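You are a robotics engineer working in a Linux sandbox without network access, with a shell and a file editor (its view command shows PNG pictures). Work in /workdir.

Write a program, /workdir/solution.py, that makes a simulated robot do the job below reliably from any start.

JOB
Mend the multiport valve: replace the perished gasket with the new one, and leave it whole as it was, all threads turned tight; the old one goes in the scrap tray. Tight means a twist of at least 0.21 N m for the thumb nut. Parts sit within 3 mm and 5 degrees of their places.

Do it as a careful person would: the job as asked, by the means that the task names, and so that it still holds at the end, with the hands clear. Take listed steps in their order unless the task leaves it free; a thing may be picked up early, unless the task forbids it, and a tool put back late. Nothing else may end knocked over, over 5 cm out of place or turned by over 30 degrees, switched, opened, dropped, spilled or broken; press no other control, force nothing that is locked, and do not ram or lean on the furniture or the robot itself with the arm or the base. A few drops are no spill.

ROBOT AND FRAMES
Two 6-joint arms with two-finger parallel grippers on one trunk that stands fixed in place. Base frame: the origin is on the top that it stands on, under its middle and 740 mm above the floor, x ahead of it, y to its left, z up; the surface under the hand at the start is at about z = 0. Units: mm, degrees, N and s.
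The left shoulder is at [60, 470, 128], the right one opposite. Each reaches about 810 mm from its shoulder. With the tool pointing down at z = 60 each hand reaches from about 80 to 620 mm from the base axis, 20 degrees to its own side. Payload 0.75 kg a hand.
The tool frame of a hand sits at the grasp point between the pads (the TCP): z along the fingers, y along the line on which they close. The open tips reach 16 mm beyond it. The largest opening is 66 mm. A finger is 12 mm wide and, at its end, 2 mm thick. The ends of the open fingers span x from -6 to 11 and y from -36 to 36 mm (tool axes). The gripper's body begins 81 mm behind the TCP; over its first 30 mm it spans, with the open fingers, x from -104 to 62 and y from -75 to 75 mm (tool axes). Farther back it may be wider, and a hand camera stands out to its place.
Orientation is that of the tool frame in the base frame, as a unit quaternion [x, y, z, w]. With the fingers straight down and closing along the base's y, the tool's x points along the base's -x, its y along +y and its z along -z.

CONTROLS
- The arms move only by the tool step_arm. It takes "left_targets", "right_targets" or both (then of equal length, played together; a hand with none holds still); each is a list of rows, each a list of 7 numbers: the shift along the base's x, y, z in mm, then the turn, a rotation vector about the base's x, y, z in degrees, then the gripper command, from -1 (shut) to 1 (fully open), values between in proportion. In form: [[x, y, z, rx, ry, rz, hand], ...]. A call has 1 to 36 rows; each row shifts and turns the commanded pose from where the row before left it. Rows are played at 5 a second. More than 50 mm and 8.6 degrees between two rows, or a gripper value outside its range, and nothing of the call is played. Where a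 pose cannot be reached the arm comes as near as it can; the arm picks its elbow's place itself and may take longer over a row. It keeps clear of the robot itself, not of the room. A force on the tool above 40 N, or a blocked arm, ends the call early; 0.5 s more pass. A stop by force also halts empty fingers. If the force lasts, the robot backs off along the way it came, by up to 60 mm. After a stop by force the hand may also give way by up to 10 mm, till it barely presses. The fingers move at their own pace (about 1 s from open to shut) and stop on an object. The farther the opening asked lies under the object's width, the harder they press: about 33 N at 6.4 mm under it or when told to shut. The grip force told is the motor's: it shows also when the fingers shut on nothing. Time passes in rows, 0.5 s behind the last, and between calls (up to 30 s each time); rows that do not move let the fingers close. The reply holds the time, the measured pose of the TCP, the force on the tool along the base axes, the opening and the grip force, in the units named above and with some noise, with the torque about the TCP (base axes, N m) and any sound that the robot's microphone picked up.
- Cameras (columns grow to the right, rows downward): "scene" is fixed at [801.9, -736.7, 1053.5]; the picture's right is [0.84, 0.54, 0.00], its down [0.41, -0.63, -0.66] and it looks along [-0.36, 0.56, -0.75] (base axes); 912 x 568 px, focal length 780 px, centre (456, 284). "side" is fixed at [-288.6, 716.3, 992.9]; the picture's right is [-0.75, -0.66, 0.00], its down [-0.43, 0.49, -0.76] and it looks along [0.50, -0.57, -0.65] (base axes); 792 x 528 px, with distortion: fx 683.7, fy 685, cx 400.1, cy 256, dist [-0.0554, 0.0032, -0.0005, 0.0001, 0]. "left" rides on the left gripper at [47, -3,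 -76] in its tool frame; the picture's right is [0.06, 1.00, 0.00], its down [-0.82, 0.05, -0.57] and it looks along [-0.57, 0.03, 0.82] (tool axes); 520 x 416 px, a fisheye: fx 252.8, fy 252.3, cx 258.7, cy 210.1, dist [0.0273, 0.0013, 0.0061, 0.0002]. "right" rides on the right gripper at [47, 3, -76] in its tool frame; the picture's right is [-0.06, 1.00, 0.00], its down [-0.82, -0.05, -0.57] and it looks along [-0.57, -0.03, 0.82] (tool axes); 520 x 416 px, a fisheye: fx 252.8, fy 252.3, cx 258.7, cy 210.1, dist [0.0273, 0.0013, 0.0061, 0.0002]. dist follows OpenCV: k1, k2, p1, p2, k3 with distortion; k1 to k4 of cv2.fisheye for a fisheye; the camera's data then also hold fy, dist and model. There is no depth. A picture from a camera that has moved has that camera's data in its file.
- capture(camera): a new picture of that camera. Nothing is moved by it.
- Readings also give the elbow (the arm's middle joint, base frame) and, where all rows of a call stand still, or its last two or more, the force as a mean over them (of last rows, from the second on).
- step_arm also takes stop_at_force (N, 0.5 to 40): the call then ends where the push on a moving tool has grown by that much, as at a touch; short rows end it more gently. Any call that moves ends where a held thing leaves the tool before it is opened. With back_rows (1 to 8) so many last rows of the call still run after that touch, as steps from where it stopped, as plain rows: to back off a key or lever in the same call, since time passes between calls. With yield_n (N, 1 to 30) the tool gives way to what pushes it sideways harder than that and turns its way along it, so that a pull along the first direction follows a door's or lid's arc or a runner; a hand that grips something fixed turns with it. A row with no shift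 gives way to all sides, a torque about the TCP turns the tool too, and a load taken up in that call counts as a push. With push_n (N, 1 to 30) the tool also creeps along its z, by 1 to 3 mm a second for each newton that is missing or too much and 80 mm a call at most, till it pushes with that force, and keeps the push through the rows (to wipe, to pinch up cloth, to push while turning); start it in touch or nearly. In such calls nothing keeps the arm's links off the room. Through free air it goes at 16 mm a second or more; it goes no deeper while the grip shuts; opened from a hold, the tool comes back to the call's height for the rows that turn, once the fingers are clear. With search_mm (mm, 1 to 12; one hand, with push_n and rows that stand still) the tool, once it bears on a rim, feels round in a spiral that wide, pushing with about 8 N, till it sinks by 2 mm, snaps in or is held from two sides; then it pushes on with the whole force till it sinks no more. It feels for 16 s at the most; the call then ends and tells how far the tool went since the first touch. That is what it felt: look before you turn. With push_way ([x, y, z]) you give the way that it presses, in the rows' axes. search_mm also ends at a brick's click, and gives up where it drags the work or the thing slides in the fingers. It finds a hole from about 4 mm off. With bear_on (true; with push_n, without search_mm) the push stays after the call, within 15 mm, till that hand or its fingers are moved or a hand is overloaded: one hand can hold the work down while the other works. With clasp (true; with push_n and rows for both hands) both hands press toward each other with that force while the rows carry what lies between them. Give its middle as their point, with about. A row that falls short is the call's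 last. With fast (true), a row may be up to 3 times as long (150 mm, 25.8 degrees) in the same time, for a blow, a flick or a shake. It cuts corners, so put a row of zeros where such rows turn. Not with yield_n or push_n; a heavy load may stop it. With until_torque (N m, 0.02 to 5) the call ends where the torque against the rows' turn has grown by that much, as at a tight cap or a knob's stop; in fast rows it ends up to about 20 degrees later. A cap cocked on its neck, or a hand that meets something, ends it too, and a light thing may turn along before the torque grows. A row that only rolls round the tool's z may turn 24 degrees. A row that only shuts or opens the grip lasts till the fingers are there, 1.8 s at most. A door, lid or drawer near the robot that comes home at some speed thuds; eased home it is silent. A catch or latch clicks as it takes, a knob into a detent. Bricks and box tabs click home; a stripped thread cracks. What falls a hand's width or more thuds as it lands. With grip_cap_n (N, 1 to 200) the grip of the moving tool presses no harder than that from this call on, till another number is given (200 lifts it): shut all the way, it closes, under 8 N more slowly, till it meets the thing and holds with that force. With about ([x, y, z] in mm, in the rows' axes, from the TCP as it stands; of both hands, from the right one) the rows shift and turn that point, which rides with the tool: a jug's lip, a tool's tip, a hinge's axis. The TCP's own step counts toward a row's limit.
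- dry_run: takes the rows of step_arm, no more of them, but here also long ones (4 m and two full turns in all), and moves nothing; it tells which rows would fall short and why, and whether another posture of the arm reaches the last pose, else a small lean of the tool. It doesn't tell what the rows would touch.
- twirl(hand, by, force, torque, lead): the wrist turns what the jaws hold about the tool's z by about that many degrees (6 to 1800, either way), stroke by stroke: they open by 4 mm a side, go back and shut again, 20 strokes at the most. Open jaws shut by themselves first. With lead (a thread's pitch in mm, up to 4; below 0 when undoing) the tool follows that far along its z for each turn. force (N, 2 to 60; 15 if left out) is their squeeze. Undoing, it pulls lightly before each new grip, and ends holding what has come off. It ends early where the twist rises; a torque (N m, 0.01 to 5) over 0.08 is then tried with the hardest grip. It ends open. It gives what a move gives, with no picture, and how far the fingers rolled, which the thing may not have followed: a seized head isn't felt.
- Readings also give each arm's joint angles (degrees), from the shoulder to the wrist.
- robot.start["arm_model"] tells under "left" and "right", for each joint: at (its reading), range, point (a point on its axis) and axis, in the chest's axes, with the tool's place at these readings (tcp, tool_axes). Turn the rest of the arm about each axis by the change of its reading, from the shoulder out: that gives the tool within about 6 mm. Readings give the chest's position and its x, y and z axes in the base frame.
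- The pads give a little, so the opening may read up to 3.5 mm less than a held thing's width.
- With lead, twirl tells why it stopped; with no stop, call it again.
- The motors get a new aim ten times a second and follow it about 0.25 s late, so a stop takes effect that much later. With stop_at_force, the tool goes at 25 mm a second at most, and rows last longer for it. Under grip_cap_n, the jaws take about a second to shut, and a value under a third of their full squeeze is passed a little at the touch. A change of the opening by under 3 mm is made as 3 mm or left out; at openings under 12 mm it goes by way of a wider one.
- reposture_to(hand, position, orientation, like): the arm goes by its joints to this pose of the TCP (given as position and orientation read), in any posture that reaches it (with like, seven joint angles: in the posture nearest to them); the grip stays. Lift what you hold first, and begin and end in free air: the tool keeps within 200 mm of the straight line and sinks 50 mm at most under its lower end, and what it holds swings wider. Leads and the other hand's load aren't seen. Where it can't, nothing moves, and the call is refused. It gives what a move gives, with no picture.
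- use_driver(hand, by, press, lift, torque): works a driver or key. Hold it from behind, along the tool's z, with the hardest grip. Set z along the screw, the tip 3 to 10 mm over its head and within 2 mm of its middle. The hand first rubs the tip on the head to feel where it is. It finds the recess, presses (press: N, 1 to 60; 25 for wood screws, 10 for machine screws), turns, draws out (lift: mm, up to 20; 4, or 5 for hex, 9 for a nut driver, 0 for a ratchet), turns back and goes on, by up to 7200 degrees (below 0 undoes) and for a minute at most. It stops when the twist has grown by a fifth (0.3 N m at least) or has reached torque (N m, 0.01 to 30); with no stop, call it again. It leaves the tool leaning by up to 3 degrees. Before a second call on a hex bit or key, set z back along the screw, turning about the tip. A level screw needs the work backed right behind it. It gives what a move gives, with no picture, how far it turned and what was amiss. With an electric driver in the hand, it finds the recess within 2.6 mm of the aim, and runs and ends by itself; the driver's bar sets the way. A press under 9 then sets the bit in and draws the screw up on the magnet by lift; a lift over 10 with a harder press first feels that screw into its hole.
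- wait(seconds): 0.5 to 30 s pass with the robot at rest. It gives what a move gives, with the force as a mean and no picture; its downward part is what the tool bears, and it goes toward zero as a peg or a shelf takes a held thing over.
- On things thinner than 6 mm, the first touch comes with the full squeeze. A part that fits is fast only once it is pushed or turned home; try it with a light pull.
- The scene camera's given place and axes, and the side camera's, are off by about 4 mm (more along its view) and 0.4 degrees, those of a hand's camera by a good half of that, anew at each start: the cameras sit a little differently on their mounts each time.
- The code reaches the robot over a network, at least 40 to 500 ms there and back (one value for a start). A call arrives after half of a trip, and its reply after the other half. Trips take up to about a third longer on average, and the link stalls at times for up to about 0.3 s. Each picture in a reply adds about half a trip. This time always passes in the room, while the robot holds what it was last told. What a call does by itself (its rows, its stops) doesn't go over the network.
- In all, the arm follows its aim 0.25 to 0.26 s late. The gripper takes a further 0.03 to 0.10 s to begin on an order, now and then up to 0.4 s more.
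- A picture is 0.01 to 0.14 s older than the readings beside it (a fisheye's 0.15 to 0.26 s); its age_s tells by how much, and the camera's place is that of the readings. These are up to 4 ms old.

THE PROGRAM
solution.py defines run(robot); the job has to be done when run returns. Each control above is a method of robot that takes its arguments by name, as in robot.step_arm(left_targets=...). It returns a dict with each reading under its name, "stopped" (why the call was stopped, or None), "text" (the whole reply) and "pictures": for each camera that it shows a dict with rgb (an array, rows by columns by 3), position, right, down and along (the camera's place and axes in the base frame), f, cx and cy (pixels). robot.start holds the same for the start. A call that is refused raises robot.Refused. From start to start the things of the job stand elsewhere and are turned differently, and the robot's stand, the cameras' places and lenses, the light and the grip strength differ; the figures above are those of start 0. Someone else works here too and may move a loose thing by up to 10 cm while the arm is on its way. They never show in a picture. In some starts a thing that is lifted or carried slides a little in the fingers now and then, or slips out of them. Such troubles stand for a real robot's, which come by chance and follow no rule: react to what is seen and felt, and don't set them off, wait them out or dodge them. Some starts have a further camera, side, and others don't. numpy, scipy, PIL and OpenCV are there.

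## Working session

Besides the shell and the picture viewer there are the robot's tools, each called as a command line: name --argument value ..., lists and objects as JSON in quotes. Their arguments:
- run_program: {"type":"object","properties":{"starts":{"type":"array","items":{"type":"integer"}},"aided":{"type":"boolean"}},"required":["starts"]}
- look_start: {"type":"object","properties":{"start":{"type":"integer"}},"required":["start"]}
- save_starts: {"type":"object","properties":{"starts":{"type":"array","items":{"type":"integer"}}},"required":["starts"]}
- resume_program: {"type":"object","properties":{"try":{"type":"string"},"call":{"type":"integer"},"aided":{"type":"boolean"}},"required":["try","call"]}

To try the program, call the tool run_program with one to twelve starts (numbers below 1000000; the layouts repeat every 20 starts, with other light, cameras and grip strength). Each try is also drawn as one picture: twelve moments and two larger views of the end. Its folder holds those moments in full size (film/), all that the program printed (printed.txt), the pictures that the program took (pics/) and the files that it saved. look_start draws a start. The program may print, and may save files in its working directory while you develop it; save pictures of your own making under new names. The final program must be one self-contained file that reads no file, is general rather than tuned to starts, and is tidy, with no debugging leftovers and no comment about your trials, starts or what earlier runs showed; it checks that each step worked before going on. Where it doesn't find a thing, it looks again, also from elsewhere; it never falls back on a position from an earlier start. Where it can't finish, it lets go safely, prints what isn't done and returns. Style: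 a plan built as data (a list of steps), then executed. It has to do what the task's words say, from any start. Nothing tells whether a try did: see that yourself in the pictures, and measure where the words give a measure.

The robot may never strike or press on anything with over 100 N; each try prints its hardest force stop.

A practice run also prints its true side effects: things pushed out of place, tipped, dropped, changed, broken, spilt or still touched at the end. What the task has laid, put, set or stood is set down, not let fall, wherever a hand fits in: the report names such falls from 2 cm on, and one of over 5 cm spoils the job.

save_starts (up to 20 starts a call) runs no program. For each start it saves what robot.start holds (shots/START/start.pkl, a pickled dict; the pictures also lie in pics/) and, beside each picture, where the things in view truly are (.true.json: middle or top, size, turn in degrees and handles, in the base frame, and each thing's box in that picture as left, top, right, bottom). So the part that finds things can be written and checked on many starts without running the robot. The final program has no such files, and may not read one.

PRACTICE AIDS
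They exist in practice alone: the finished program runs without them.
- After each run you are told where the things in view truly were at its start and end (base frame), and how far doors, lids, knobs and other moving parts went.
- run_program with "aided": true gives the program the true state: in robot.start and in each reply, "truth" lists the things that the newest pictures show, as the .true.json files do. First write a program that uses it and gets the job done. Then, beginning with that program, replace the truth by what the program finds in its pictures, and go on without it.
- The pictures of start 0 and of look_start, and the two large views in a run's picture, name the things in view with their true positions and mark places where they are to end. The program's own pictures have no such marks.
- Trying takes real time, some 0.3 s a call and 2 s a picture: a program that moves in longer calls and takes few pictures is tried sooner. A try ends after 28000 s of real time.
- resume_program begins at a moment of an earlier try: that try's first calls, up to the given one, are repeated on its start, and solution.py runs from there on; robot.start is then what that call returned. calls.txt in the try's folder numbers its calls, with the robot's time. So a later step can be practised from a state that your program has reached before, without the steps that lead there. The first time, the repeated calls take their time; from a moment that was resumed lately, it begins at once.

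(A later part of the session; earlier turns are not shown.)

```bash
cd /workdir/dev; cat hand.py parts.py find.py
```

```text
from fit import *


# ---------------------------------------------------------------- the hand in its own camera

FINGER_EDGES = np.array([[[9.8, -0.18, 16.45], [0.12, 0.08, 15.79]],
                         [[-2.74, -0.42, 11.48], [-22.38, -5.89, -42.95]],
                         [[9.54, -4.4, 11.18], [17.03, -20.26, -25.8]]])
FINGER_SHAPE = np.array([[18.6, -23.6, -33.0], [9.2, -2.4, 16.6], [10.2, 0.1, 16.6], [-1.0, 0.2, 16.0],
                         [-26.0, -6.7, -53.0], [-22.0, -6.0, -80.0]])


def mount_of(side):
    """The hand camera's nominal pose in the tool frame."""
    s = 1 if side == "right" else -1
    axes = np.array([[-0.0602 * s, -0.8168, -0.5738], [0.9982, -0.0493 * s, -0.0346 * s], [0.0, -0.5748, 0.8183]])
    return pose((47.0, 2.85 * s, -75.6), Rotation.from_matrix(axes).as_matrix())


def hide_fingers(view, mount, gap):
    """Mark the fingers, the hand and the dark rim of the lens as hiding the picture."""
    view.clear[:] = 0
    cv2.circle(view.clear, tuple(int(c) for c in view.centre), int(1.1 * view.focal[0]), 1, -1)
    view.clear[385:] = 0
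    t = np.linspace(0, 1, 8)[:, None, None]
    shape = (FINGER_SHAPE[:-1] * (1 - t) + FINGER_SHAPE[1:] * t).transpose(1, 0, 2).reshape(-1, 3)
    for side, rim in ((1, -50), (-1, view.width + 50)):
        uv = view.pixels(apply(inv(mount), (shape - [0, gap / 2, 0]) * [1, side, 1]))
        corners = [[uv[-1, 0], 500], [rim, 500], [rim, uv[0, 1] - 6]]
        polygon = np.round(np.vstack([uv, corners])).astype(np.int32)
        cv2.fillPoly(view.clear, [polygon], 0)
        cv2.polylines(view.clear, [polygon], True, 0, 3)


def finger_edges(view, gap, mount):
    """Points on the fingers' edges in the camera's frame, and the edges' outward normals in the picture."""
    t = np.linspace(0.1, 0.9, 16)[:, None, None]
    line = (FINGER_EDGES[:, 0] * (1 - t) + FINGER_EDGES[:, 1] * t).reshape(-1, 3) - [0, gap / 2, 0]
    ahead = line + 0.002 * np.tile(FINGER_EDGES[:, 1] - FINGER_EDGES[:, 0], (16, 1))
    points, ahead = (apply(inv(mount), np.vstack([p, p * [1, -1, 1]])) for p in (line, ahead))
    way = view.pixels(ahead) - view.pixels(points)
    outward = np.r_[np.tile([1, 1, -1], 16), np.tile([-1, -1, 1], 16)]
    return points, way[:, ::-1] * [1, -1] * (outward / np.linalg.norm(way, axis=1))[:, None]


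def fit_mount(shots, mount):
    """The hand camera's true pose in the tool frame, and the share of the fingers' edges that bear it out.

    Shots are pairs of a view and the fingers' gap in it. A search over all likely shifts comes before the fine fit.
    """
    shifts, score = np.reshape(np.meshgrid(*[np.arange(-8, 8.1, 0.8)] * 3), (3, -1)).T, 0.0
    for view, gap in shots:
        points, normal = finger_edges(view, gap, mount)
        uv = view.pixels((points - shifts[:, None]).reshape(-1, 3)).reshape(len(shifts), -1, 2)
        light = np.log(view.rgb.mean(2) + 15)
        score += np.clip(view.colours(uv + 2 * normal, light) - view.colours(uv - 2 * normal, light), -0.05, 0.15).mean(1)
    doubt, x = np.array([2.5, 2.5, 2.5, 0.1, 0.1, 0.15]), np.r_[shifts[score.argmax()], 0, 0, 0]
    for reach in (4, 3, 2):
        rows, offsets = [], np.arange(-reach - 3, reach + 3.01, 0.5)
        for view, gap in shots:
            points, normal = finger_edges(view, gap, mount @ nudge(x))
            uv = view.pixels(points)
            grey = view.colours(uv[:, None] + offsets[None, :, None] * normal[:, None]).mean(2)
            slope, inner, outer = grey[:, 2:] - grey[:, :-2], grey[:, :-12], grey[:, 12:]
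            k, best = np.arange(len(uv)), (slope[:, 5:-5] / (inner + 15) ** 1.5).argmax(1)
            lo, mid, hi = (slope[k, best + j] for j in (4, 5, 6))
            miss = -offsets[6:-6][best] - np.clip(0.25 * (hi - lo) / np.maximum(2 * mid - lo - hi, 1e-6), -0.5, 0.5)
            J = [((view.pixels(apply(inv(nudge(0.01 * e)), points)) - uv) * normal).sum(1) / 0.01 for e in np.eye(6)]
            rows.append(np.c_[np.array(J).T, miss][(outer[k, best] > 1.15 * inner[k, best]) & (mid > 3)])
        rows, dx = np.vstack(rows), np.zeros(6)
        J, miss = rows[:, :6], rows[:, 6]
        for scale in np.geomspace(reach, max(0.15 * reach, 0.4), 8):
            w = 1 / (1 + ((miss + J @ dx) / scale) ** 2) ** 2 / max(scale, 0.7) ** 2
            dx = -np.linalg.solve(J.T @ (J * w[:, None]) + np.diag(doubt ** -2), J.T @ (w * miss) + x / doubt ** 2)
        x = x + dx
    return mount @ nudge(x), (np.abs(miss + J @ dx) < 0.7).sum() / (96 * len(shots))
from hand import *


# ---------------------------------------------------------------- the things of the job
# Each model has its origin on its axis, at its underside; the arrows and the lever point along -x.

STUDS = [polar(84, angle) for angle in (0, 115, -115)]
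SPOKES = [flat(0, 0, 0, 72 * k) for k in range(5)]
EARS = [flat(0, 0, 0, angle) for angle in (0, 115, -115)]
PORTS = [flat(0, 0, 34, angle) @ pose(R=turn("y", 90)) for angle in (0, 90, -90)]


def arrow(tip, base, half_width, z):
    return prism("red", [(-tip, 0), (-base, -half_width), (-base, half_width)], z, z + 0.1)


def wheel(paint):
    return ([tube(paint, 52.0, 0, 8, bore=46.4)] + [block(paint, (12, 47), (-2.6, 2.6), (0, 8), f) for f in SPOKES]
            + [tube(paint, 12.9, 0, 8, bore=7.0)])


BODY = ([block("plate", (-84.7, 84.7), (-84.7, 84.7), (0, 4.2)), tube("beige", 59, 4.2, 67.5, bore=45.2)]
        + [tube("beige", 21.5, 50, 98.7, bore=17, frame=f) for f in PORTS]
        + [tube("black", 25.2, 85.7, 97.8, bore=21, frame=f) for f in PORTS]
        + [tube("beige", 11.0, 65.7, 75, (84, 0), frame=f) for f in EARS]
        + [block("beige", (55, 84), (-10.9, 10.9), (65.7, 75), f) for f in EARS]
        + [tube("steel", 2.3, 75, 93, (84, 0), frame=f) for f in EARS]
        + [tube("beige", 63.8, 67.5, 75, bore=52.8)])
CHAMBERS = ([tube("pit", 45.1, 20, 68, bore=44.9, edges=False), tube("pit", 45, 20, 30, edges=False),
             tube("beige", 52.8, 68, 69, bore=45), arrow(62.5, 54.6, 4.8, 75)]
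            + [block("beige", (10, 46), (-3.5, 3.5), (68.7, 69), f) for f in SPOKES]
            + [block("pit", (10, 45), (-3.5, 3.5), (30, 68.7), f, edges=False) for f in SPOKES]
            + [tube("pit", 13.1, 30, 68.7, edges=False), tube("beige", 13.1, 68.7, 69), tube("steel", 5.5, 69, 81.4)])
COVER = ([tube("black", 10.9, 0, 5.6, (84, 0), 4.0, f) for f in EARS]
         + [block("black", (55, 78.5), (-8.8, 8.8), (0, 5.6), f) for f in EARS]
         + [tube("black", 62.9, 0, 5.6, bore=54), tube("black", 57.4, 5.6, 32, bore=9.6),
            tube("black", 19.5, 32, 49.6, bore=9.6)])
ROTOR = [tube("white", 50.2, 0, 7.8), arrow(45, 21.5, 10.9, 7.8), arrow(5.6, -3.9, 4.2, 66), tube("white", 8.9, 7.8, 66)]
NUT = [tube("brass", 9.0, 0, 3.3), tube("brass", 5.9, 3.3, 31.3), tube("blue", 14.3, 31.3, 46)]
LEVER = [block("red", (-65.1, 0), (-7.7, 7.7), (7, 17.5)), tube("red", 14.95, 0.8, 18.7)]
CARD = [tube("card", 62, 0, 3, edges=False)]
TRAY = ([block("red", (far - 2.5, far), (-half, half), (4, 32), flat(0, 0, 0, 45 * k))
         for k, (far, half) in enumerate([(78.5, 71.5), (106.0, 5.0)] * 4)]
        + [block("red", (-75, 75), (-75, 75), (0, 4), edges=False)])
LEAFLET = [block("paper", (-96, 96), (-210, 210), (0, 2)),
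           block("paper", (0, 3), (-210, 210), (0, 304), pose((-96, 0, 2), turn("y", 30)))]
ROBOT = ([tube("black", 55, 0, 90, edges=False), tube("black", 30, 90, 700, edges=False)]
         + [tube("black", 105, 0, 100, (60, y), edges=False) for y in (470, -470)])


@dataclass(eq=False)
class Kind:
    """A kind of thing: how it looks, how the hand takes it and how it goes into its seat."""
    solids: list
    paints: tuple = ()        # the colours by which it is found
    period: float = 360.0     # the turn after which it looks the same; 0 if it is round
    sketch: list = None       # a plainer model to find it by
    rests: tuple = (np.eye(4),)  # the ways in which it can lie on the table
    stages: tuple = ()        # the ways in which it is put down to be taken anew, if they are not its rests
    packing: list = None      # what it comes on, 12 mm over the table
    grips: list = ()          # where the middle of the pads goes, with the heading of the hand
    pad: float = 0.0          # how far ahead of the TCP that middle is
    width: float = 0.0        # the fingers' gap when they hold it
    opening: float = 0.0      # the fingers' gap round it
    mouths: tuple = ()        # the heights over its seat at which it enters something
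    lift: float = 40.0        # how far it is lifted to come clear of its seat
    hang: float = 0.0         # how much higher it is carried, if it is gripped off its middle and may swing down

    def __post_init__(self):
        self.shell = outline([(*solid[:4], True) for solid in self.solids], np.array([0, 0, 2e4]), 9.0)[0]
        self.size = float(np.linalg.norm(self.shell, axis=1).max())

    def middle(self, T):
        """The base's axes at the middle of a thing that has the pose T, in the thing's frame."""
        return pose((0, 0, self.shell[:, 2].mean()), T[:3, :3].T)


def all_round(height):
    return [flat(0, 0, height, heading) for heading in range(0, 360, 15)]


def gasket(paint, packing=None):
    return Kind(wheel(paint), (paint,), 72.0, packing=packing, pad=13.5, width=4.2, opening=18.0,
                grips=[f @ flat(25, 0, 6, heading) for f in SPOKES for heading in (0, 180)], mouths=(14, 6), hang=58.0)


SEATS = {"lever": flat(0, 0, 129), "cover": flat(0, 0, 75), "rotor": flat(0, 0, 77),
         "old gasket": flat(0, 0, 69), "new gasket": flat(0, 0, 69),
         **{f"nut {k + 1}": flat(*stud[:2], 81) for k, stud in enumerate(STUDS)}}
THREAD = 6.0  # the height, and the number of turns, between a nut that rests on its stud and a tight one
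NUTS = [name for name in SEATS if name.startswith("nut")]
UPRIGHT, LYING, ROLLING, TIPPING, UPENDED = (pose((0, 0, z), turn("y", tilt)) for z, tilt in
                                             ((0, 0), (9.2, 81.5), (14.3, 90), (32.4, 115), (46, 180)))
KINDS = {
    "lever": Kind(LEVER, ("red",), rests=(pose((0, 0, -0.3), turn("y", -3.5)),), pad=7.5, width=28.9, opening=46.0,
                  grips=[flat(0, 0, 12.5, a + b) for a in (0, 180) for b in (0, 20, -20)], mouths=(14,), hang=48.0),
    "cover": Kind(COVER, ("black",), grips=all_round(42), pad=9, width=39.4, opening=56.0, mouths=(42, 18), lift=85.0),
    "rotor": Kind(ROTOR, ("white", "red"), grips=all_round(58), pad=8, width=17.0, opening=36.0, mouths=(6,)),
    "old gasket": gasket("worn"),
    "new gasket": gasket("black", CARD),
    **dict.fromkeys(NUTS, Kind(NUT, ("blue", "brass"), 0.0, grips=all_round(39), pad=6.5, width=27.3, opening=42.0,
                               mouths=(6,), rests=(UPRIGHT, LYING, ROLLING, UPENDED),
                               stages=(UPRIGHT, LYING, TIPPING, UPENDED))),
    "card": Kind(CARD),
    "tray": Kind(TRAY, ("red",), 90.0, [block("red", (-80, 80), (-80, 80), (0, 18))]),
    "leaflet": Kind(LEAFLET),
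    "robot": Kind(ROBOT),
    "body": Kind(BODY + CHAMBERS),
}
VALVE = Kind(BODY + [s for name in ["cover", *NUTS, "lever"] for s in placed(KINDS[name].solids, SEATS[name])],
             ("blue", "red", "black"))
from parts import *


# ---------------------------------------------------------------- finding things by their colours

BENCH = np.array([[-40.0, 720.0], [-600.0, 600.0]])
TRIED = []  # DEV
RIVALS = ("table", "black", "blue", "red", "card")


def grid(bounds, cell, z=0.0):
    x, y = np.meshgrid(*(np.arange(lo, hi, cell) for lo, hi in bounds))
    return np.stack([x, y, np.full_like(x, z)], -1)


def likeness(view):
    """For each pixel, how likely each paint is, once the table has been made grey."""
    if view.likeness is None:
        uv = view.project(grid(BENCH, 8.0).reshape(-1, 3))
        seen = view.colours(uv[view.shows(uv)])
        tones = tone(seen)
        grey = seen[(np.abs(tones[:, 1:]).max(1) < 0.3) & (tones[:, 0] > 4.3)]
        gain = COLOURS[0] / np.median(grey, 0) if len(grey) > 20 else 1.0
        tones = tone(cv2.GaussianBlur(view.rgb, (0, 0), 0.7) * gain).astype(np.float32)
        odds = {}
        for name, paint in zip(PAINTS, tone(COLOURS) * [1, 0.85, 0.85] - [0.04, 0, 0]):
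            spread = np.r_[0.22, np.full(2, 0.04 + 0.28 * norm(paint[1:]))]
            odds[name] = np.exp(-0.5 * (((tones - paint) / spread).astype(np.float32) ** 2).sum(2))
        rivals = sum(odds[name] for name in RIVALS) + 0.01
        view.likeness = {name: odd / (rivals + odd * (name not in RIVALS)) for name, odd in odds.items()}
    return view.likeness


def plan_view(view, image, points, unseen):
    """What a picture-sized map holds at a grid of points."""
    local = apply(inv(view.T), points.reshape(-1, 3))
    uv = view.pixels(local).reshape(*points.shape[:2], 2)
    ahead = local[:, 2].reshape(points.shape[:2]) > 5
    return np.where(view.shows(uv) & ahead, view.colours(uv, image), unseen).astype(np.float32)


def stencils(solids, paints):
    """A model from above: the size of a cell, and for each telling paint and level a stencil that sums to zero."""
    eye = np.array([0, 0, 2e4])
    corners = outline(solids, eye, 10.0)[0]
    radius, height = np.hypot(*corners[:, :2].T).max(), corners[:, 2].max()
    cell, margin = max(2.0, radius / 32), 6 + 0.1 * radius
    half = int((radius + margin) / cell + 1) * cell
    cells = grid([(-half, half + 1)] * 2, cell)
    rays = cells.reshape(-1, 3) - eye
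    rays /= np.linalg.norm(rays, axis=1)[:, None]
    far, paint, _ = cast(solids, eye, rays)
    z, paint = (eye[2] + far * rays[:, 2]).reshape(cells.shape[:2]), paint.reshape(cells.shape[:2])
    level, found = np.round(z / max(10.0, height / 6)), []
    around = cv2.getStructuringElement(cv2.MORPH_ELLIPSE, (2 * int(margin / cell) + 1,) * 2)
    paints = [name for name in paints if (paint == PAINTS.index(name)).any()]
    for name in paints:
        mine = paint == PAINTS.index(name)
        parts = [mine & (level == k) for k in np.unique(level[mine])]
        parts = [part for part in parts if part.sum() > 0.1 * mine.sum()]
        for part in parts:
            beside = (cv2.dilate(part.astype(np.uint8), around) > 0) & ~mine
            stencil = part / part.sum() - beside / max(beside.sum(), 1)
            share = part.sum() / sum(p.sum() for p in parts) / len(paints)
            found.append((name, z[part].mean(), (share * stencil).astype(np.float32)))
    return cell, found


def candidates(view, solids, paints, turns, bounds, count=3):
    """The upright poses, best first, at which a model's colours show in a view, with their scores."""
    cell, parts = stencils(solids, paints)
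    size = len(parts[0][2])
    bounds = np.array(bounds) + np.array([-0.5, 0.5]) * size * cell
    maps = [plan_view(view, likeness(view)[name], grid(bounds, cell, z), 0.2) for name, z, _ in parts]
    best, yaws = np.zeros_like(maps[0]), np.zeros_like(maps[0])
    for yaw in turns:
        M = cv2.getRotationMatrix2D(((size - 1) / 2,) * 2, -yaw, 1.0)
        score = sum(cv2.filter2D(image, -1, cv2.warpAffine(stencil, M, (size, size)))
                    for image, (_, _, stencil) in zip(maps, parts))
        yaws[score > best] = yaw
        best = np.maximum(best, score)
    rim, found = size // 2, []
    best[:rim], best[-rim:], best[:, :rim], best[:, -rim:] = 0, 0, 0, 0
    for _ in range(count):
        _, score, _, (i, j) = cv2.minMaxLoc(best)
        found.append((flat(*(bounds[:, 0] + [i * cell, j * cell]), 0, yaws[j, i]), score))
        cv2.circle(best, (i, j), size // 4, 0, -1)
    return found


def guesses(view, kind, bounds, level=0.0, count=3):
    """The poses, with their scores, at which a thing of this kind may lie on a level."""
    found = []
    for rest in kind.rests:
        period = kind.period if abs(rest[2, 2]) > 0.999 else 360
        solids = placed(kind.sketch or kind.solids, raised(rest, level))
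        found += [(T @ raised(rest, level), score)
                  for T, score in candidates(view, solids, kind.paints, np.arange(0, period or 1, 9.0), bounds, count)]
    return [guess for guess in found if guess[1] > 0.17]


def find(view, kind, guessed, others=()):
    """Of the guesses, the thing whose edges a view shows best; or None."""
    found = []
    for T, score in guessed:
        height = apply(T, kind.shell)[:, 2].min()
        doubt = [7, 7, 2, 1, 1, 6] if height < 20 else [7, 7, 5, 5, 5, 6]
        thing = Thing(kind.solids, T, doubt, pivot=kind.middle(T))
        packing = [Thing(kind.packing, flat(*T[:2, 3]), None, False)] if kind.packing and 6 < height < 20 else []
        fit(view, [thing, *others, *packing], None, (10, 6, 4, 2.5, 2))
        thing.score = score  # DEV
        TRIED.append(thing)  # DEV
        if thing.seen >= 20 and thing.support > 0.5:
            found.append((thing.support + 0.5 * score, thing))
    return max(found, key=lambda pair: pair[0])[1] if found else None


class Floor:
    """Which parts of the table the pictures have shown bare, and which like paper."""
    CELL = 5.0
    BOUNDS = np.array([[-100.0, 900.0], [-700.0, 700.0]])

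    def __init__(self):
        self.points = grid(self.BOUNDS, self.CELL)
        self.bare, self.paper = np.zeros((2, *self.points.shape[:2]), np.float32)

    def add(self, view):
        maps = likeness(view)
        self.bare = np.maximum(self.bare, plan_view(view, maps["table"] * (1 - maps["paper"]), self.points, 0))
        self.paper = np.maximum(self.paper, plan_view(view, maps["paper"], self.points, 0))

    def at(self, image, points):
        i, j = np.round((points[..., :2] - self.BOUNDS[:, 0]) / self.CELL).astype(int).T
        return image[np.clip(j, 0, image.shape[0] - 1), np.clip(i, 0, image.shape[1] - 1)].T

    def leaflet(self):
        """Where a sheet of the leaflet's width stands facing the robot, with bare table before and beside it."""
        image = cv2.GaussianBlur(self.paper * (1 - self.bare) - self.bare, (0, 0), 1.0)
        front, side = np.linspace(-195, 195, 14), np.linspace(-85, -35, 4)
        rims = [np.array([(-96 + d, y, 0) for y in front] + [(x, s * (210 - d), 0) for x in side for s in (1, -1)])
                for d in (10, -14)]
        places, best = grid([(250, 760), (-300, 300)], self.CELL).reshape(-1, 1, 3), (0.0, None)
        for yaw in np.arange(-45, 46, 3.0):
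            inner, outer = (self.at(image, places + rim @ turn("z", yaw).T).mean(1) for rim in rims)
            k = (inner - outer).argmax()
            best = max(best, (inner[k] - outer[k], flat(*places[k, 0], yaw)), key=lambda pair: pair[0])
        self.score = best[0]  # DEV
        return best[1] if best[0] > 0.45 else None
```

```bash
cd /workdir/dev; cat arm.py
```

```text
from find import *


# ---------------------------------------------------------------- arms

JOINTS = [0, 1, 3, 4, 5, 6]
PLAY = np.array([0.14, 0.74, 0.46, 0.14, 0.23, 0.19])  # degrees that friction lets each joint trail its command
SAG = np.array([0.0, 0.12, 0.08, 0.04, 0.0, 0.0])      # each joint's give, by its lever under the hand's weight
SLACK = np.array([1.5, 3.0, 6.0, 5.0, 5.0, 5.0])       # degrees that plans keep away from the joints' limits
SLEW = 76.5                                            # beyond this the first joint meets the trunk
CROOK = 8.0                                            # the wrist stays bent this far to one side
STRETCH = 26.0                                         # the elbow is too straight for fine work under this angle
DOWN = pose(R=np.diag([-1.0, 1.0, -1.0]))
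OPEN = 66.0
PAD_ASIDE = 3.0  # how far along the tool's x the middle of the pads lies


class Trouble(Exception):
    """A step did not go as planned."""


def heading(T):
    """The yaw of a tool pose, told by the line on which the fingers close."""
    return float(np.degrees(np.arctan2(-T[0, 1], T[1, 1])))


def gap_between(A, B):
    """The shift and turn, along the base's axes, that lead from A to B."""
    return twist(pose(B[:3, 3] - A[:3, 3], B[:3, :3] @ A[:3, :3].T))


def between(A, B, share):
    step = nudge(gap_between(A, B) * share)
    return pose(A[:3, 3] + step[:3, 3], step[:3, :3] @ A[:3, :3])


def leaning(lean, ahead, aside=0.0):
    """The tool's pose, leant about its closing line, when its point (aside, 0, ahead) is at the origin."""
    return pose(R=turn("y", lean)) @ DOWN @ pose((-aside, 0, -ahead))


class Arm:
    """One arm: its kinematics, the error of its readings as learnt from pictures, and its moves."""

    def __init__(self, robot, side):
        self.robot, self.side = robot, side
        model = robot.start["arm_model"][side]
        chest = pose(robot.start["chest position"])
        self.zero, self.limits = np.array(model["at"])[JOINTS], np.array(model["range"])[JOINTS] + [2.0, -2.0]
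        self.limits[0, 1], self.limits[4, 0] = SLEW, CROOK
        self.axes = np.array(model["axis"], float)[JOINTS]
        self.axes /= np.linalg.norm(self.axes, axis=1)[:, None]
        self.points = apply(chest, np.array(model["point"])[JOINTS])
        self.tool = chest @ pose(model["tcp"], Rotation.from_matrix(np.array(model["tool_axes"]).T).as_matrix())
        self.shoulder, self.outward = self.points[1], np.sign(self.points[1][1])
        self.wrist = apply(inv(self.tool), self.points[4])
        self.length = norm(self.points[2] - self.points[1]) + norm(self.points[4] - self.points[2])
        self.error = np.zeros(12)
        self.covariance = np.diag(np.array([1.0, 1.0, 1.0, 3.0, 3.0, 3.0, 14.0, 14.0, 4.0, 0.7, 0.7, 2.0]) ** 2)
        self.mount = mount_of(side)
        self.lag, self.opening, self.told = np.zeros(6), OPEN, OPEN
        self.load, self.grasp, self.hold, self.heard = None, None, None, ""
        self.read(robot.start)

    def read(self, reply):
        self.q = np.array(reply[self.side + "_joint angles"], float)[JOINTS]
        T, J = self.chain(self.q)
        miss = np.array(reply[self.side + "_position"]) - T[:3, 3]
        self.q += np.clip(J[:3].T @ np.linalg.solve(J[:3] @ J[:3].T + 30 * np.eye(3), miss), -0.05, 0.05)
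        self.gap, self.borne = reply[self.side + "_finger_gap"], reply[self.side + "_force"][2]
        self.wrist_torque = float(np.array(reply[self.side + "_torque"]) @ T[:3, 2])
        self.heard += str(reply.get("heard", ""))
        self.reply = reply  # DEV

    # -- kinematics

    def chain(self, q):
        """The tool's pose at these joint angles, as the robot reads it, and its Jacobian per degree."""
        T, axes, points = np.eye(4), np.zeros((6, 3)), np.zeros((6, 3))
        for j, (axis, point) in enumerate(zip(self.axes, self.points)):
            axes[j], points[j] = T[:3, :3] @ axis, T[:3, :3] @ point + T[:3, 3]
            R = cv2.Rodrigues(axis * np.radians(q[j] - self.zero[j]))[0]
            T = T @ pose(point - R @ point, R)
        T = T @ self.tool
        return T, np.vstack([np.radians(np.cross(axes, T[:3, 3] - points).T), axes.T])

    def stand(self, error):
        """The error of the arm's stand, as a pose."""
        return pose(self.points[0]) @ nudge(error[6:]) @ pose(-self.points[0])

    def true(self, q, error=None):
        error = self.error if error is None else error
        return self.stand(error) @ self.chain(q + error[:6])[0]

    @property
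    def T(self):
        return self.true(self.q)

    def learn(self, T, covariance):
        """Take in that the tool is truly at T; the covariance is along the tool's axes."""
        here = self.T
        H = np.array([twist(inv(here) @ self.true(self.q, self.error + 0.01 * e)) for e in np.eye(12)]).T / 0.01
        self.covariance += np.diag(np.array([0, 0, 0, 0.04, 0.04, 0.04, 0.2, 0.2, 0.2, 0, 0, 0]) ** 2)
        noise = 2 * covariance + np.diag(np.array([0.15, 0.15, 0.15, 0.05, 0.05, 0.05]) ** 2)
        gain = self.covariance @ H.T @ np.linalg.inv(H @ self.covariance @ H.T + noise)
        self.error += gain @ twist(inv(here) @ T)
        self.covariance = (np.eye(12) - gain @ H) @ self.covariance

    def solve(self, T, near=None, slack=0.0):
        """Joint angles that put the tool truly at T, going on from those given as near; or None."""
        goal = inv(self.stand(self.error)) @ T
        out, was = apply(goal, self.wrist) - self.shoulder, self.points[4] - self.shoulder
        bearing = np.degrees(np.arctan2(out[1], out[0]) - np.arctan2(was[1], was[0]))
        slew = self.zero[0] + bearing * self.axes[0, 2]
        if norm(out) > self.length or slew - self.error[0] > SLEW + 0.5:
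            return None
        if near is None:
            q = np.array([slew, 10.0, 70.0, 0.0, 90.0, 0.0])
            now, J = self.chain(q)
            q[5] = wrap(heading(goal) - heading(now)) * np.sign(J[5, 5])
        else:
            q = near + self.error[:6]
        for _ in range(25):
            now, J = self.chain(q)
            miss = gap_between(now, goal)
            if np.abs(miss).max() < 0.005:
                bent, q = q[2] > STRETCH + 16 * slack, q - self.error[:6]
                q[5] = wrap(q[5]) if near is None else q[5]
                inside = (q > self.limits[:, 0] + slack * SLACK) & (q < self.limits[:, 1] - slack * SLACK)
                return q if bent and inside.all() else None
            step = np.linalg.solve(J.T @ J + 1e-4 * np.eye(6), J.T @ miss)
            q = q + step / max(1.0, np.abs(step).max() / 25)
            q[2] = max(q[2], STRETCH - 10)
        return None

    def lifted(self, q, height):
        """Joint angles straight over those given; where that is out of reach, with the shoulder raised instead."""
        above = self.solve(raised(self.true(q), height), q, 0.5) if height else q
        reared = q + height / 8 * np.array([0, -1, 0, 0, np.cos(np.radians(q[3])), 0])
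        return np.clip(reared, *self.limits.T) if above is None else above

    def trace(self, poses):
        """Joint angles through these poses, one after the other."""
        path = [self.q]
        for T in poses:
            path.append(self.solve(T, path[-1], -0.3))
            if path[-1] is None:
                raise Trouble(f"the {self.side} hand cannot reach {np.round(T[:3, 3])}")
        return path[1:]

    def line(self, goal, pace):
        """Joint angles along the straight line to the goal, pace mm a row."""
        here, step = self.T, gap_between(self.T, goal)
        count = int(max(norm(step[:3]) / pace, norm(step[3:]) / np.clip(pace / 2, 1, 7.5))) + 1
        return self.trace([between(here, goal, (k + 1) / count) for k in range(count)])

    # -- the load: grasp is the tool's pose on it as it was taken, hold its pose in the tool frame now

    @property
    def pads(self):
        return pose((PAD_ASIDE, 0, self.load.kind.pad))

    @property
    def swing(self):
        """How far the load has turned about the line on which the fingers close."""
        return twist(self.hold @ self.grasp)[4]

    def swung(self, angle):
        """The hold, were the load to swing that much further."""
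        return self.pads @ pose(R=turn("y", angle)) @ inv(self.pads) @ self.hold

    # -- moves

    def command(self, q):
        """The commanded pose under which the arm hangs at these joint angles."""
        return self.chain(q + SAG * self.chain(q)[1][2])[0]

    def play(self, steps, **options):
        """Play rows; a change of the opening comes first, in a row of its own."""
        steps = [np.zeros(6)] * (self.opening != self.told) + list(steps)
        rows, self.told = [[*(float(x) for x in step), self.opening / 33 - 1] for step in steps], self.opening
        reply = self.robot.step_arm(**{self.side + "_targets": rows}, **options)
        self.read(reply)
        if reply["stopped"]:
            self.lag = np.zeros(6)
            if not options.keys() & {"until_torque", "search_mm", "stop_at_force"}:
                raise Trouble(reply["stopped"])
        return reply["stopped"]

    def follow(self, path, rest=0, touching=False, **options):
        """Lead the joints along a path, commanding each beyond its friction's play.

        What is left between command and arm counts as a press if the hand is touching, else as the arm's own error.
        """
        q, lag, steps, marks = self.q, self.lag, [], []
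        aim = self.command(q + lag)
        first = np.clip(lag + 12 * (path[0] - q), -PLAY, PLAY)
        if np.abs(first - lag).max() > 0.3 and not touching:
            path = [q] + list(path)
        for goal in path:
            lag = np.clip(lag + 12 * (goal - q), -PLAY, PLAY) if goal is not q else lag + 0.85 * (first - lag)
            q, before = goal, aim
            aim = self.command(q + lag)
            step = gap_between(before, aim)
            parts = int(max(norm(step[:3]) / 49, norm(step[3:]) / 8.5)) + 1
            steps += [step / parts] * parts
            marks += [q + lag] * parts
        steps += [np.zeros(6)] * rest
        marks += marks[-1:] * rest
        for k in range(0, len(steps), 35):
            before = self.q
            if self.play(steps[k:k + 35], **options):
                return True
            self.lag = marks[k:k + 35][-1] - self.q
            if not touching:
                self.lag = np.clip(self.lag, -PLAY, PLAY)
                self.lag += 0.5 * (np.abs(self.q - before) > 0.15) * (lag - self.lag)
        return False

    def move(self, goal, pace=8.0, rest=2, touching=False):
        self.follow(self.line(goal, pace), rest, touching)

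    def rise(self, height):
        self.follow(list(np.linspace(self.q, self.lifted(self.q, height), int(height / 6) + 2)[1:]), rest=2)

    def settle(self, goal, aside, up, point=(0, 0, 0)):
        """Correct what friction has left over on the way to a pose, till a point of the tool is this near to it."""
        for _ in range(4):
            d = gap_between(self.T @ pose(point), goal @ pose(point))
            if norm(d[:2]) < aside and abs(d[2]) < up and norm(d[3:]) < 0.5 + 0.5 * aside:
                break
            self.move(goal)

    def press(self, force, rows, **options):
        """Push down with a force. The call that ends it with a stop brings the command back to the arm."""
        if not self.play([np.zeros(6)] * rows, push_n=force, push_way=[0, 0, -1], **options):
            self.play([np.array([0, 0, -1.0, 0, 0, 0])] * 6, stop_at_force=0.5)

    def relax(self):
        """Take the command back to where the arm is, so that it presses on nothing."""
        self.play([gap_between(self.command(self.q + self.lag), self.command(self.q))])
        self.lag = np.zeros(6)

    def grip(self, opening, cap=200.0):
        self.opening = opening
        self.play([np.zeros(6)], grip_cap_n=cap)

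    def view(self):
        """A new picture of the hand's camera, placed where the camera is thought to be."""
        view = View(self.robot.capture(camera=self.side)["pictures"][self.side])
        view.T = self.T @ self.mount
        hide_fingers(view, self.mount, self.gap)
        return view
```

```bash
cd /workdir/dev; cat room.py
```

```text
from arm import *


# ---------------------------------------------------------------- planning

FINGER_CUTS = [(16, -1, 10.5, 2.5), (11, -3, 11, 4.5), (6, -5, 11.5, 6.5), (-6, -9, 13.5, 12), (-20, -14, 16, 18),
               (-35, -20, 19, 25), (-50, -25, 20, 32), (-66, -25, 22, 38)]  # z, x from and to, thickness
FINGER = np.array([(x, y, z) for z, x0, x1, thick in FINGER_CUTS for x in np.linspace(x0, x1, 3) for y in (0, thick)])
HOUSING = np.vstack([np.reshape(np.meshgrid(*(np.linspace(lo, hi, (hi - lo) // 26 + 2) for lo, hi in box)), (3, -1)).T
                     for box in [((-30, 25), (-75, 75), (-111, -81)), ((-104, -30), (-25, 25), (-140, -90)),
                                 ((30, 62), (-12, 12), (-105, -70)), ((-30, 30), (-30, 30), (-230, -130))]])
LEANS = [(0, 8, -8), (15, -15), (22, -22), (30, -30), (38, -38), (46, -46)]
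RISES = (0, 35, 75, 130, 200)
FAR = 60.0


def hand_at(gap):
    """Points on the hand, in the tool frame."""
    finger = FINGER + [0, gap / 2, 0]
    return np.vstack([finger, finger * [1, -1, 1], HOUSING])


MARGINS = np.interp(-hand_at(0)[:, 2], [-16, 10, 80], [0.5, 3, 10])


def grasps(kind, T, lean):
    """The tool's poses, leant this far from the vertical, on a thing that has the pose T; in the thing's frame."""
    hand, found = hand_at(kind.opening), []
    for grip in kind.grips:
        up = (T @ grip)[2, :3]
        slant = np.degrees(np.arctan2(up[0], up[2])) if up[2] < 0.9 else 0.0
        tool = T @ grip @ leaning(slant + lean, kind.pad, PAD_ASIDE)
        rise = max(0.05 * abs(lean), 2.5 - apply(tool, hand)[:, 2].min())
        grasp = inv(T) @ raised(tool, rise)
        if (up[2] > 0.9 or abs(up[1]) < 0.2) and rise < 9 and (distance(kind.solids, apply(grasp, hand)) > MARGINS).all():
            found.append(grasp)
    return found


@dataclass(eq=False)
class Part:
    """A thing in the room. Its state is fixed, seated, loose, astray, held or lost."""
    name: str
    T: np.ndarray
    state: str
    turns: float = 0.0  # how far a nut is from tight

    def __post_init__(self):
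        self.kind = KINDS[self.name]


class Room:
    """Where everything is, and the grasps and ways that keep clear of it."""

    def __init__(self, arms):
        self.arms, self.floor = arms, Floor()
        self.parts = {name: Part(name, flat(300, 300 if name == "new gasket" else -300), "lost") for name in KINDS}
        self.parts["robot"] = Part("robot", np.eye(4), "fixed")

    def standing(self, *but):
        return [part for part in self.parts.values() if part.state not in ("held", "lost") and part not in but]

    def space(self, points, but=None, far=FAR):
        """How far each point is from the standing things, far at the most."""
        space = np.full(len(points), far)
        for part in self.standing(but):
            local = apply(inv(part.T), points)
            near = np.linalg.norm(local, axis=1) < part.kind.size + far
            if near.any():
                space[near] = np.minimum(space[near], distance(part.kind.solids, local[near]))
        return space

    def clearance(self, T, gap, but=None, arm=None):
        """How much room the hand has to spare at a pose; with the arm's load, however it swings, if an arm is given."""
        points, margins = hand_at(gap), MARGINS
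        if arm and arm.load:
            swings = (-90, -45, 0, 45, 90) if arm.load.kind.hang else (0,)
            load = np.vstack([apply(arm.swung(angle), arm.load.kind.shell[::3]) for angle in swings])
            points, margins = np.vstack([points, load]), np.r_[margins, np.zeros(len(load))]
        points = apply(T, points)
        return float((np.minimum(self.space(points, but), points[:, 2]) - margins).min())

    def reach(self, arm, part, T, slack=1.0):
        """Joint angles over the tool pose T, if the hand can get down to the part from there; else None."""
        low = arm.solve(T, None, slack) if T[2, 2] < -0.55 else None
        high = None if low is None else arm.solve(raised(T, part.kind.lift), low, slack - 0.3)
        if high is None or min(self.clearance(raised(T, z), part.kind.opening, part) for z in (0, 20)) < 5 * (slack - 1):
            return None
        return high

    def deliver(self, arm, part, grasp, goals, slack=1.0):
        """Of groups of goals for a part, the best in the first group that this grasp reaches, and the joints over it."""
        for group in goals:
            options = [(goal, self.reach(arm, part, goal @ grasp, slack)) for goal in group]
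            options = [option for option in options if option[1] is not None]
            if options:
                return min(options, key=lambda option: effort(option[1]))
        return None

    def choose(self, part, goals):
        """The arm and the least leaning grasp that take a part to one of the arm's goals, and the joints over it."""
        goals = {arm: goals(arm) for arm in self.arms}
        for leans in LEANS:
            options = [(arm, grasp, self.reach(arm, part, part.T @ grasp), abs(lean))
                       for lean in leans for grasp in grasps(part.kind, part.T, lean) for arm in self.arms]
            for arm, grasp, q, _ in sorted((o for o in options if o[2] is not None), key=lambda o: effort(o[2]) + 3 * o[3]):
                if self.deliver(arm, part, grasp, goals[arm]):
                    return arm, grasp, q
        return None

    def rightable(self, arm, part, T):
        """Whether a part that is not upright can be taken at the pose T with a good lean toward its top."""
        return any(self.reach(arm, part, T @ grasp) is not None
                   for lean in (38, -38) for grasp in grasps(part.kind, T, lean) if -grasp[2, 2] > T[2, 2])

    def spots(self, part, rest, arm, count=10):
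        """Groups of poses on free, bare table where the arm can lay a part down, the nearest to the valve first."""
        radius = np.hypot(*apply(rest, part.kind.shell)[:, :2].T).max()
        places = np.array([arm.shoulder * [1, 1, 0] + polar(reach, arm.outward * bearing)
                           for reach in range(240, 520, 20) for bearing in range(-72, 20, 3)])
        disc = np.array([polar(r, a) for r in np.linspace(0.3, 1, 4) * (radius + 15) for a in range(0, 360, 20)])
        spare = self.space(places + [0, 0, 8], part, radius + (60.0 if tilt_of(rest) < 15 else 130.0)) - radius
        cost = np.linalg.norm(places - self.parts["body"].T[:3, 3], axis=1) - 3 * spare
        cramped = self.space(places + [0, 0, 180], part, 140.0) < 135
        cost[cramped | (spare < 30) | (np.abs(places[:, 1]) + radius > 580)] = np.inf
        cost[self.floor.at(self.floor.bare > 0.45, places[:, None] + disc).mean(1) < 0.9] = np.inf
        groups = []
        while len(groups) < count and np.isfinite(cost.min()):
            place = places[cost.argmin()]
            poses = [flat(*place, yaw) @ rest for yaw in range(0, 360, 45)]
            groups.append([T for T in poses if tilt_of(T) < 15 or self.rightable(arm, part, T)])
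            cost[np.linalg.norm(places - place, axis=1) < 45] = np.inf
        return groups

    def draw(self, arm):
        """The tool's poses that draw a swung load over its far end, on a free spot, till it lies level."""
        part, swing = arm.load, arm.swing
        shell, level = part.kind.shell, arm.swung(-swing)
        tip = shell[np.linalg.norm(apply(inv(arm.pads) @ arm.hold, shell), axis=1).argmax()]
        for steepest in (60, 80, 100):
            for goal in sum(self.spots(part, part.kind.rests[0], arm), []):
                poses = []
                for share in np.linspace(1, 0, 20):
                    T = goal @ inv(level) @ arm.swung(share * np.clip(swing, -steepest, steepest) - swing)
                    shift = [*(apply(goal, tip) - apply(T, tip))[:2], -apply(T, shell)[:, 2].min()]
                    poses.append(pose(shift) @ T @ inv(arm.swung((share - 1) * swing)))
                if all(self.reach(arm, part, raised(T, 3)) is not None for T in poses[::-6]):
                    return poses
        raise Trouble(f"there is no place to lay the {part.name} down")

    def vantage(self, arm, point, away, roll=0.0):
        """Joint angles at which the tool points at a place from that far away; or None."""
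        for lean in (0, 15, -15, 30, -30, 45, -45):
            poses = [flat(*point, yaw) @ leaning(lean, away) for yaw in range(0, 360, 20)]
            options = [(arm.solve(T, None, 1.0), T) for T in poses]
            for q, T in sorted((o for o in options if o[0] is not None), key=lambda o: abs(o[0][5] - roll)):
                if self.clearance(T, OPEN, None, arm) > 20:
                    return q
        return None

    def sweep(self, nut, seat):
        """The arm, grasp and range of yaws of the strokes that turn a nut best."""
        options = []
        for lean in (0, 12, -12, 20, -20, 28, -28, 36, -36, 44, -44):
            grasp = nut.kind.grips[0] @ leaning(lean, nut.kind.pad)
            for arm in self.arms:
                poses = [seat @ flat(0, 0, 0, yaw) @ grasp for yaw in range(0, 360, 10)]
                q, first = None, 0
                for k, T in enumerate(poses * 2):
                    q = arm.solve(raised(T, THREAD), q, 0.9)
                    if q is None or self.clearance(T, nut.kind.opening, nut) < 0:
                        q, first = None, k + 1
                    elif k - first >= 4:
                        options.append((10 * (k - first) + 0.1 * q[2], arm, grasp, (10 * first, 10 * k)))
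            if any(option[0] > 110 for option in options):
                break
        return max(options, key=lambda option: option[0])[1:] if options else None

    def walk(self, arm, corners, wanted):
        """Joint angles, row by row, through the corners, slow where there is little room; None if there is too little.

        Near its two ends the way may be as narrow as they are.
        """
        path, corners = [arm.q], list(corners)
        ends = [(arm.true(q)[:3, 3], self.clearance(arm.true(q), arm.gap, None, arm)) for q in (arm.q, corners[-1])]
        while corners and len(path) < 200:
            here, J = arm.true(path[-1]), arm.chain(path[-1])[1]
            room, aways = self.clearance(here, arm.gap, None, arm), [norm(here[:3, 3] - end) for end, _ in ends]
            if room < min(wanted, *(least - 3 + 0.1 * away for away, (_, least) in zip(aways, ends))):
                return None
            ahead, pace = corners[0] - path[-1], np.clip(min(room, 10 + 0.6 * min(aways)), 8, 42)
            rows = max(norm(J[:3] @ ahead) / pace, norm(J[3:] @ ahead) / 8)
            step = ahead / rows if rows > 1 else corners.pop(0) - path[-1]
            if np.abs(step).max() > 1e-6:
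                path.append(path[-1] + step)
        return None if corners else path[1:] or path

    def route(self, arm, goal):
        """The lowest free way to the joint angles of the goal."""
        ups, downs = ({rise: arm.lifted(q, rise) for rise in RISES} for q in (arm.q, goal))
        for wanted in (18, 8):
            for up, down in sorted(((a, b) for a in RISES for b in RISES), key=sum):
                path = self.walk(arm, [ups[up], downs[down], goal], wanted)
                if path:
                    return path
        raise Trouble(f"no free way for the {arm.side} arm")


def effort(q):
    """How awkward a posture is: a straight elbow and a wound wrist count against it."""
    return 0.5 * abs(q[5]) + 0.5 * abs(q[3]) - min(q[2], 80)
```

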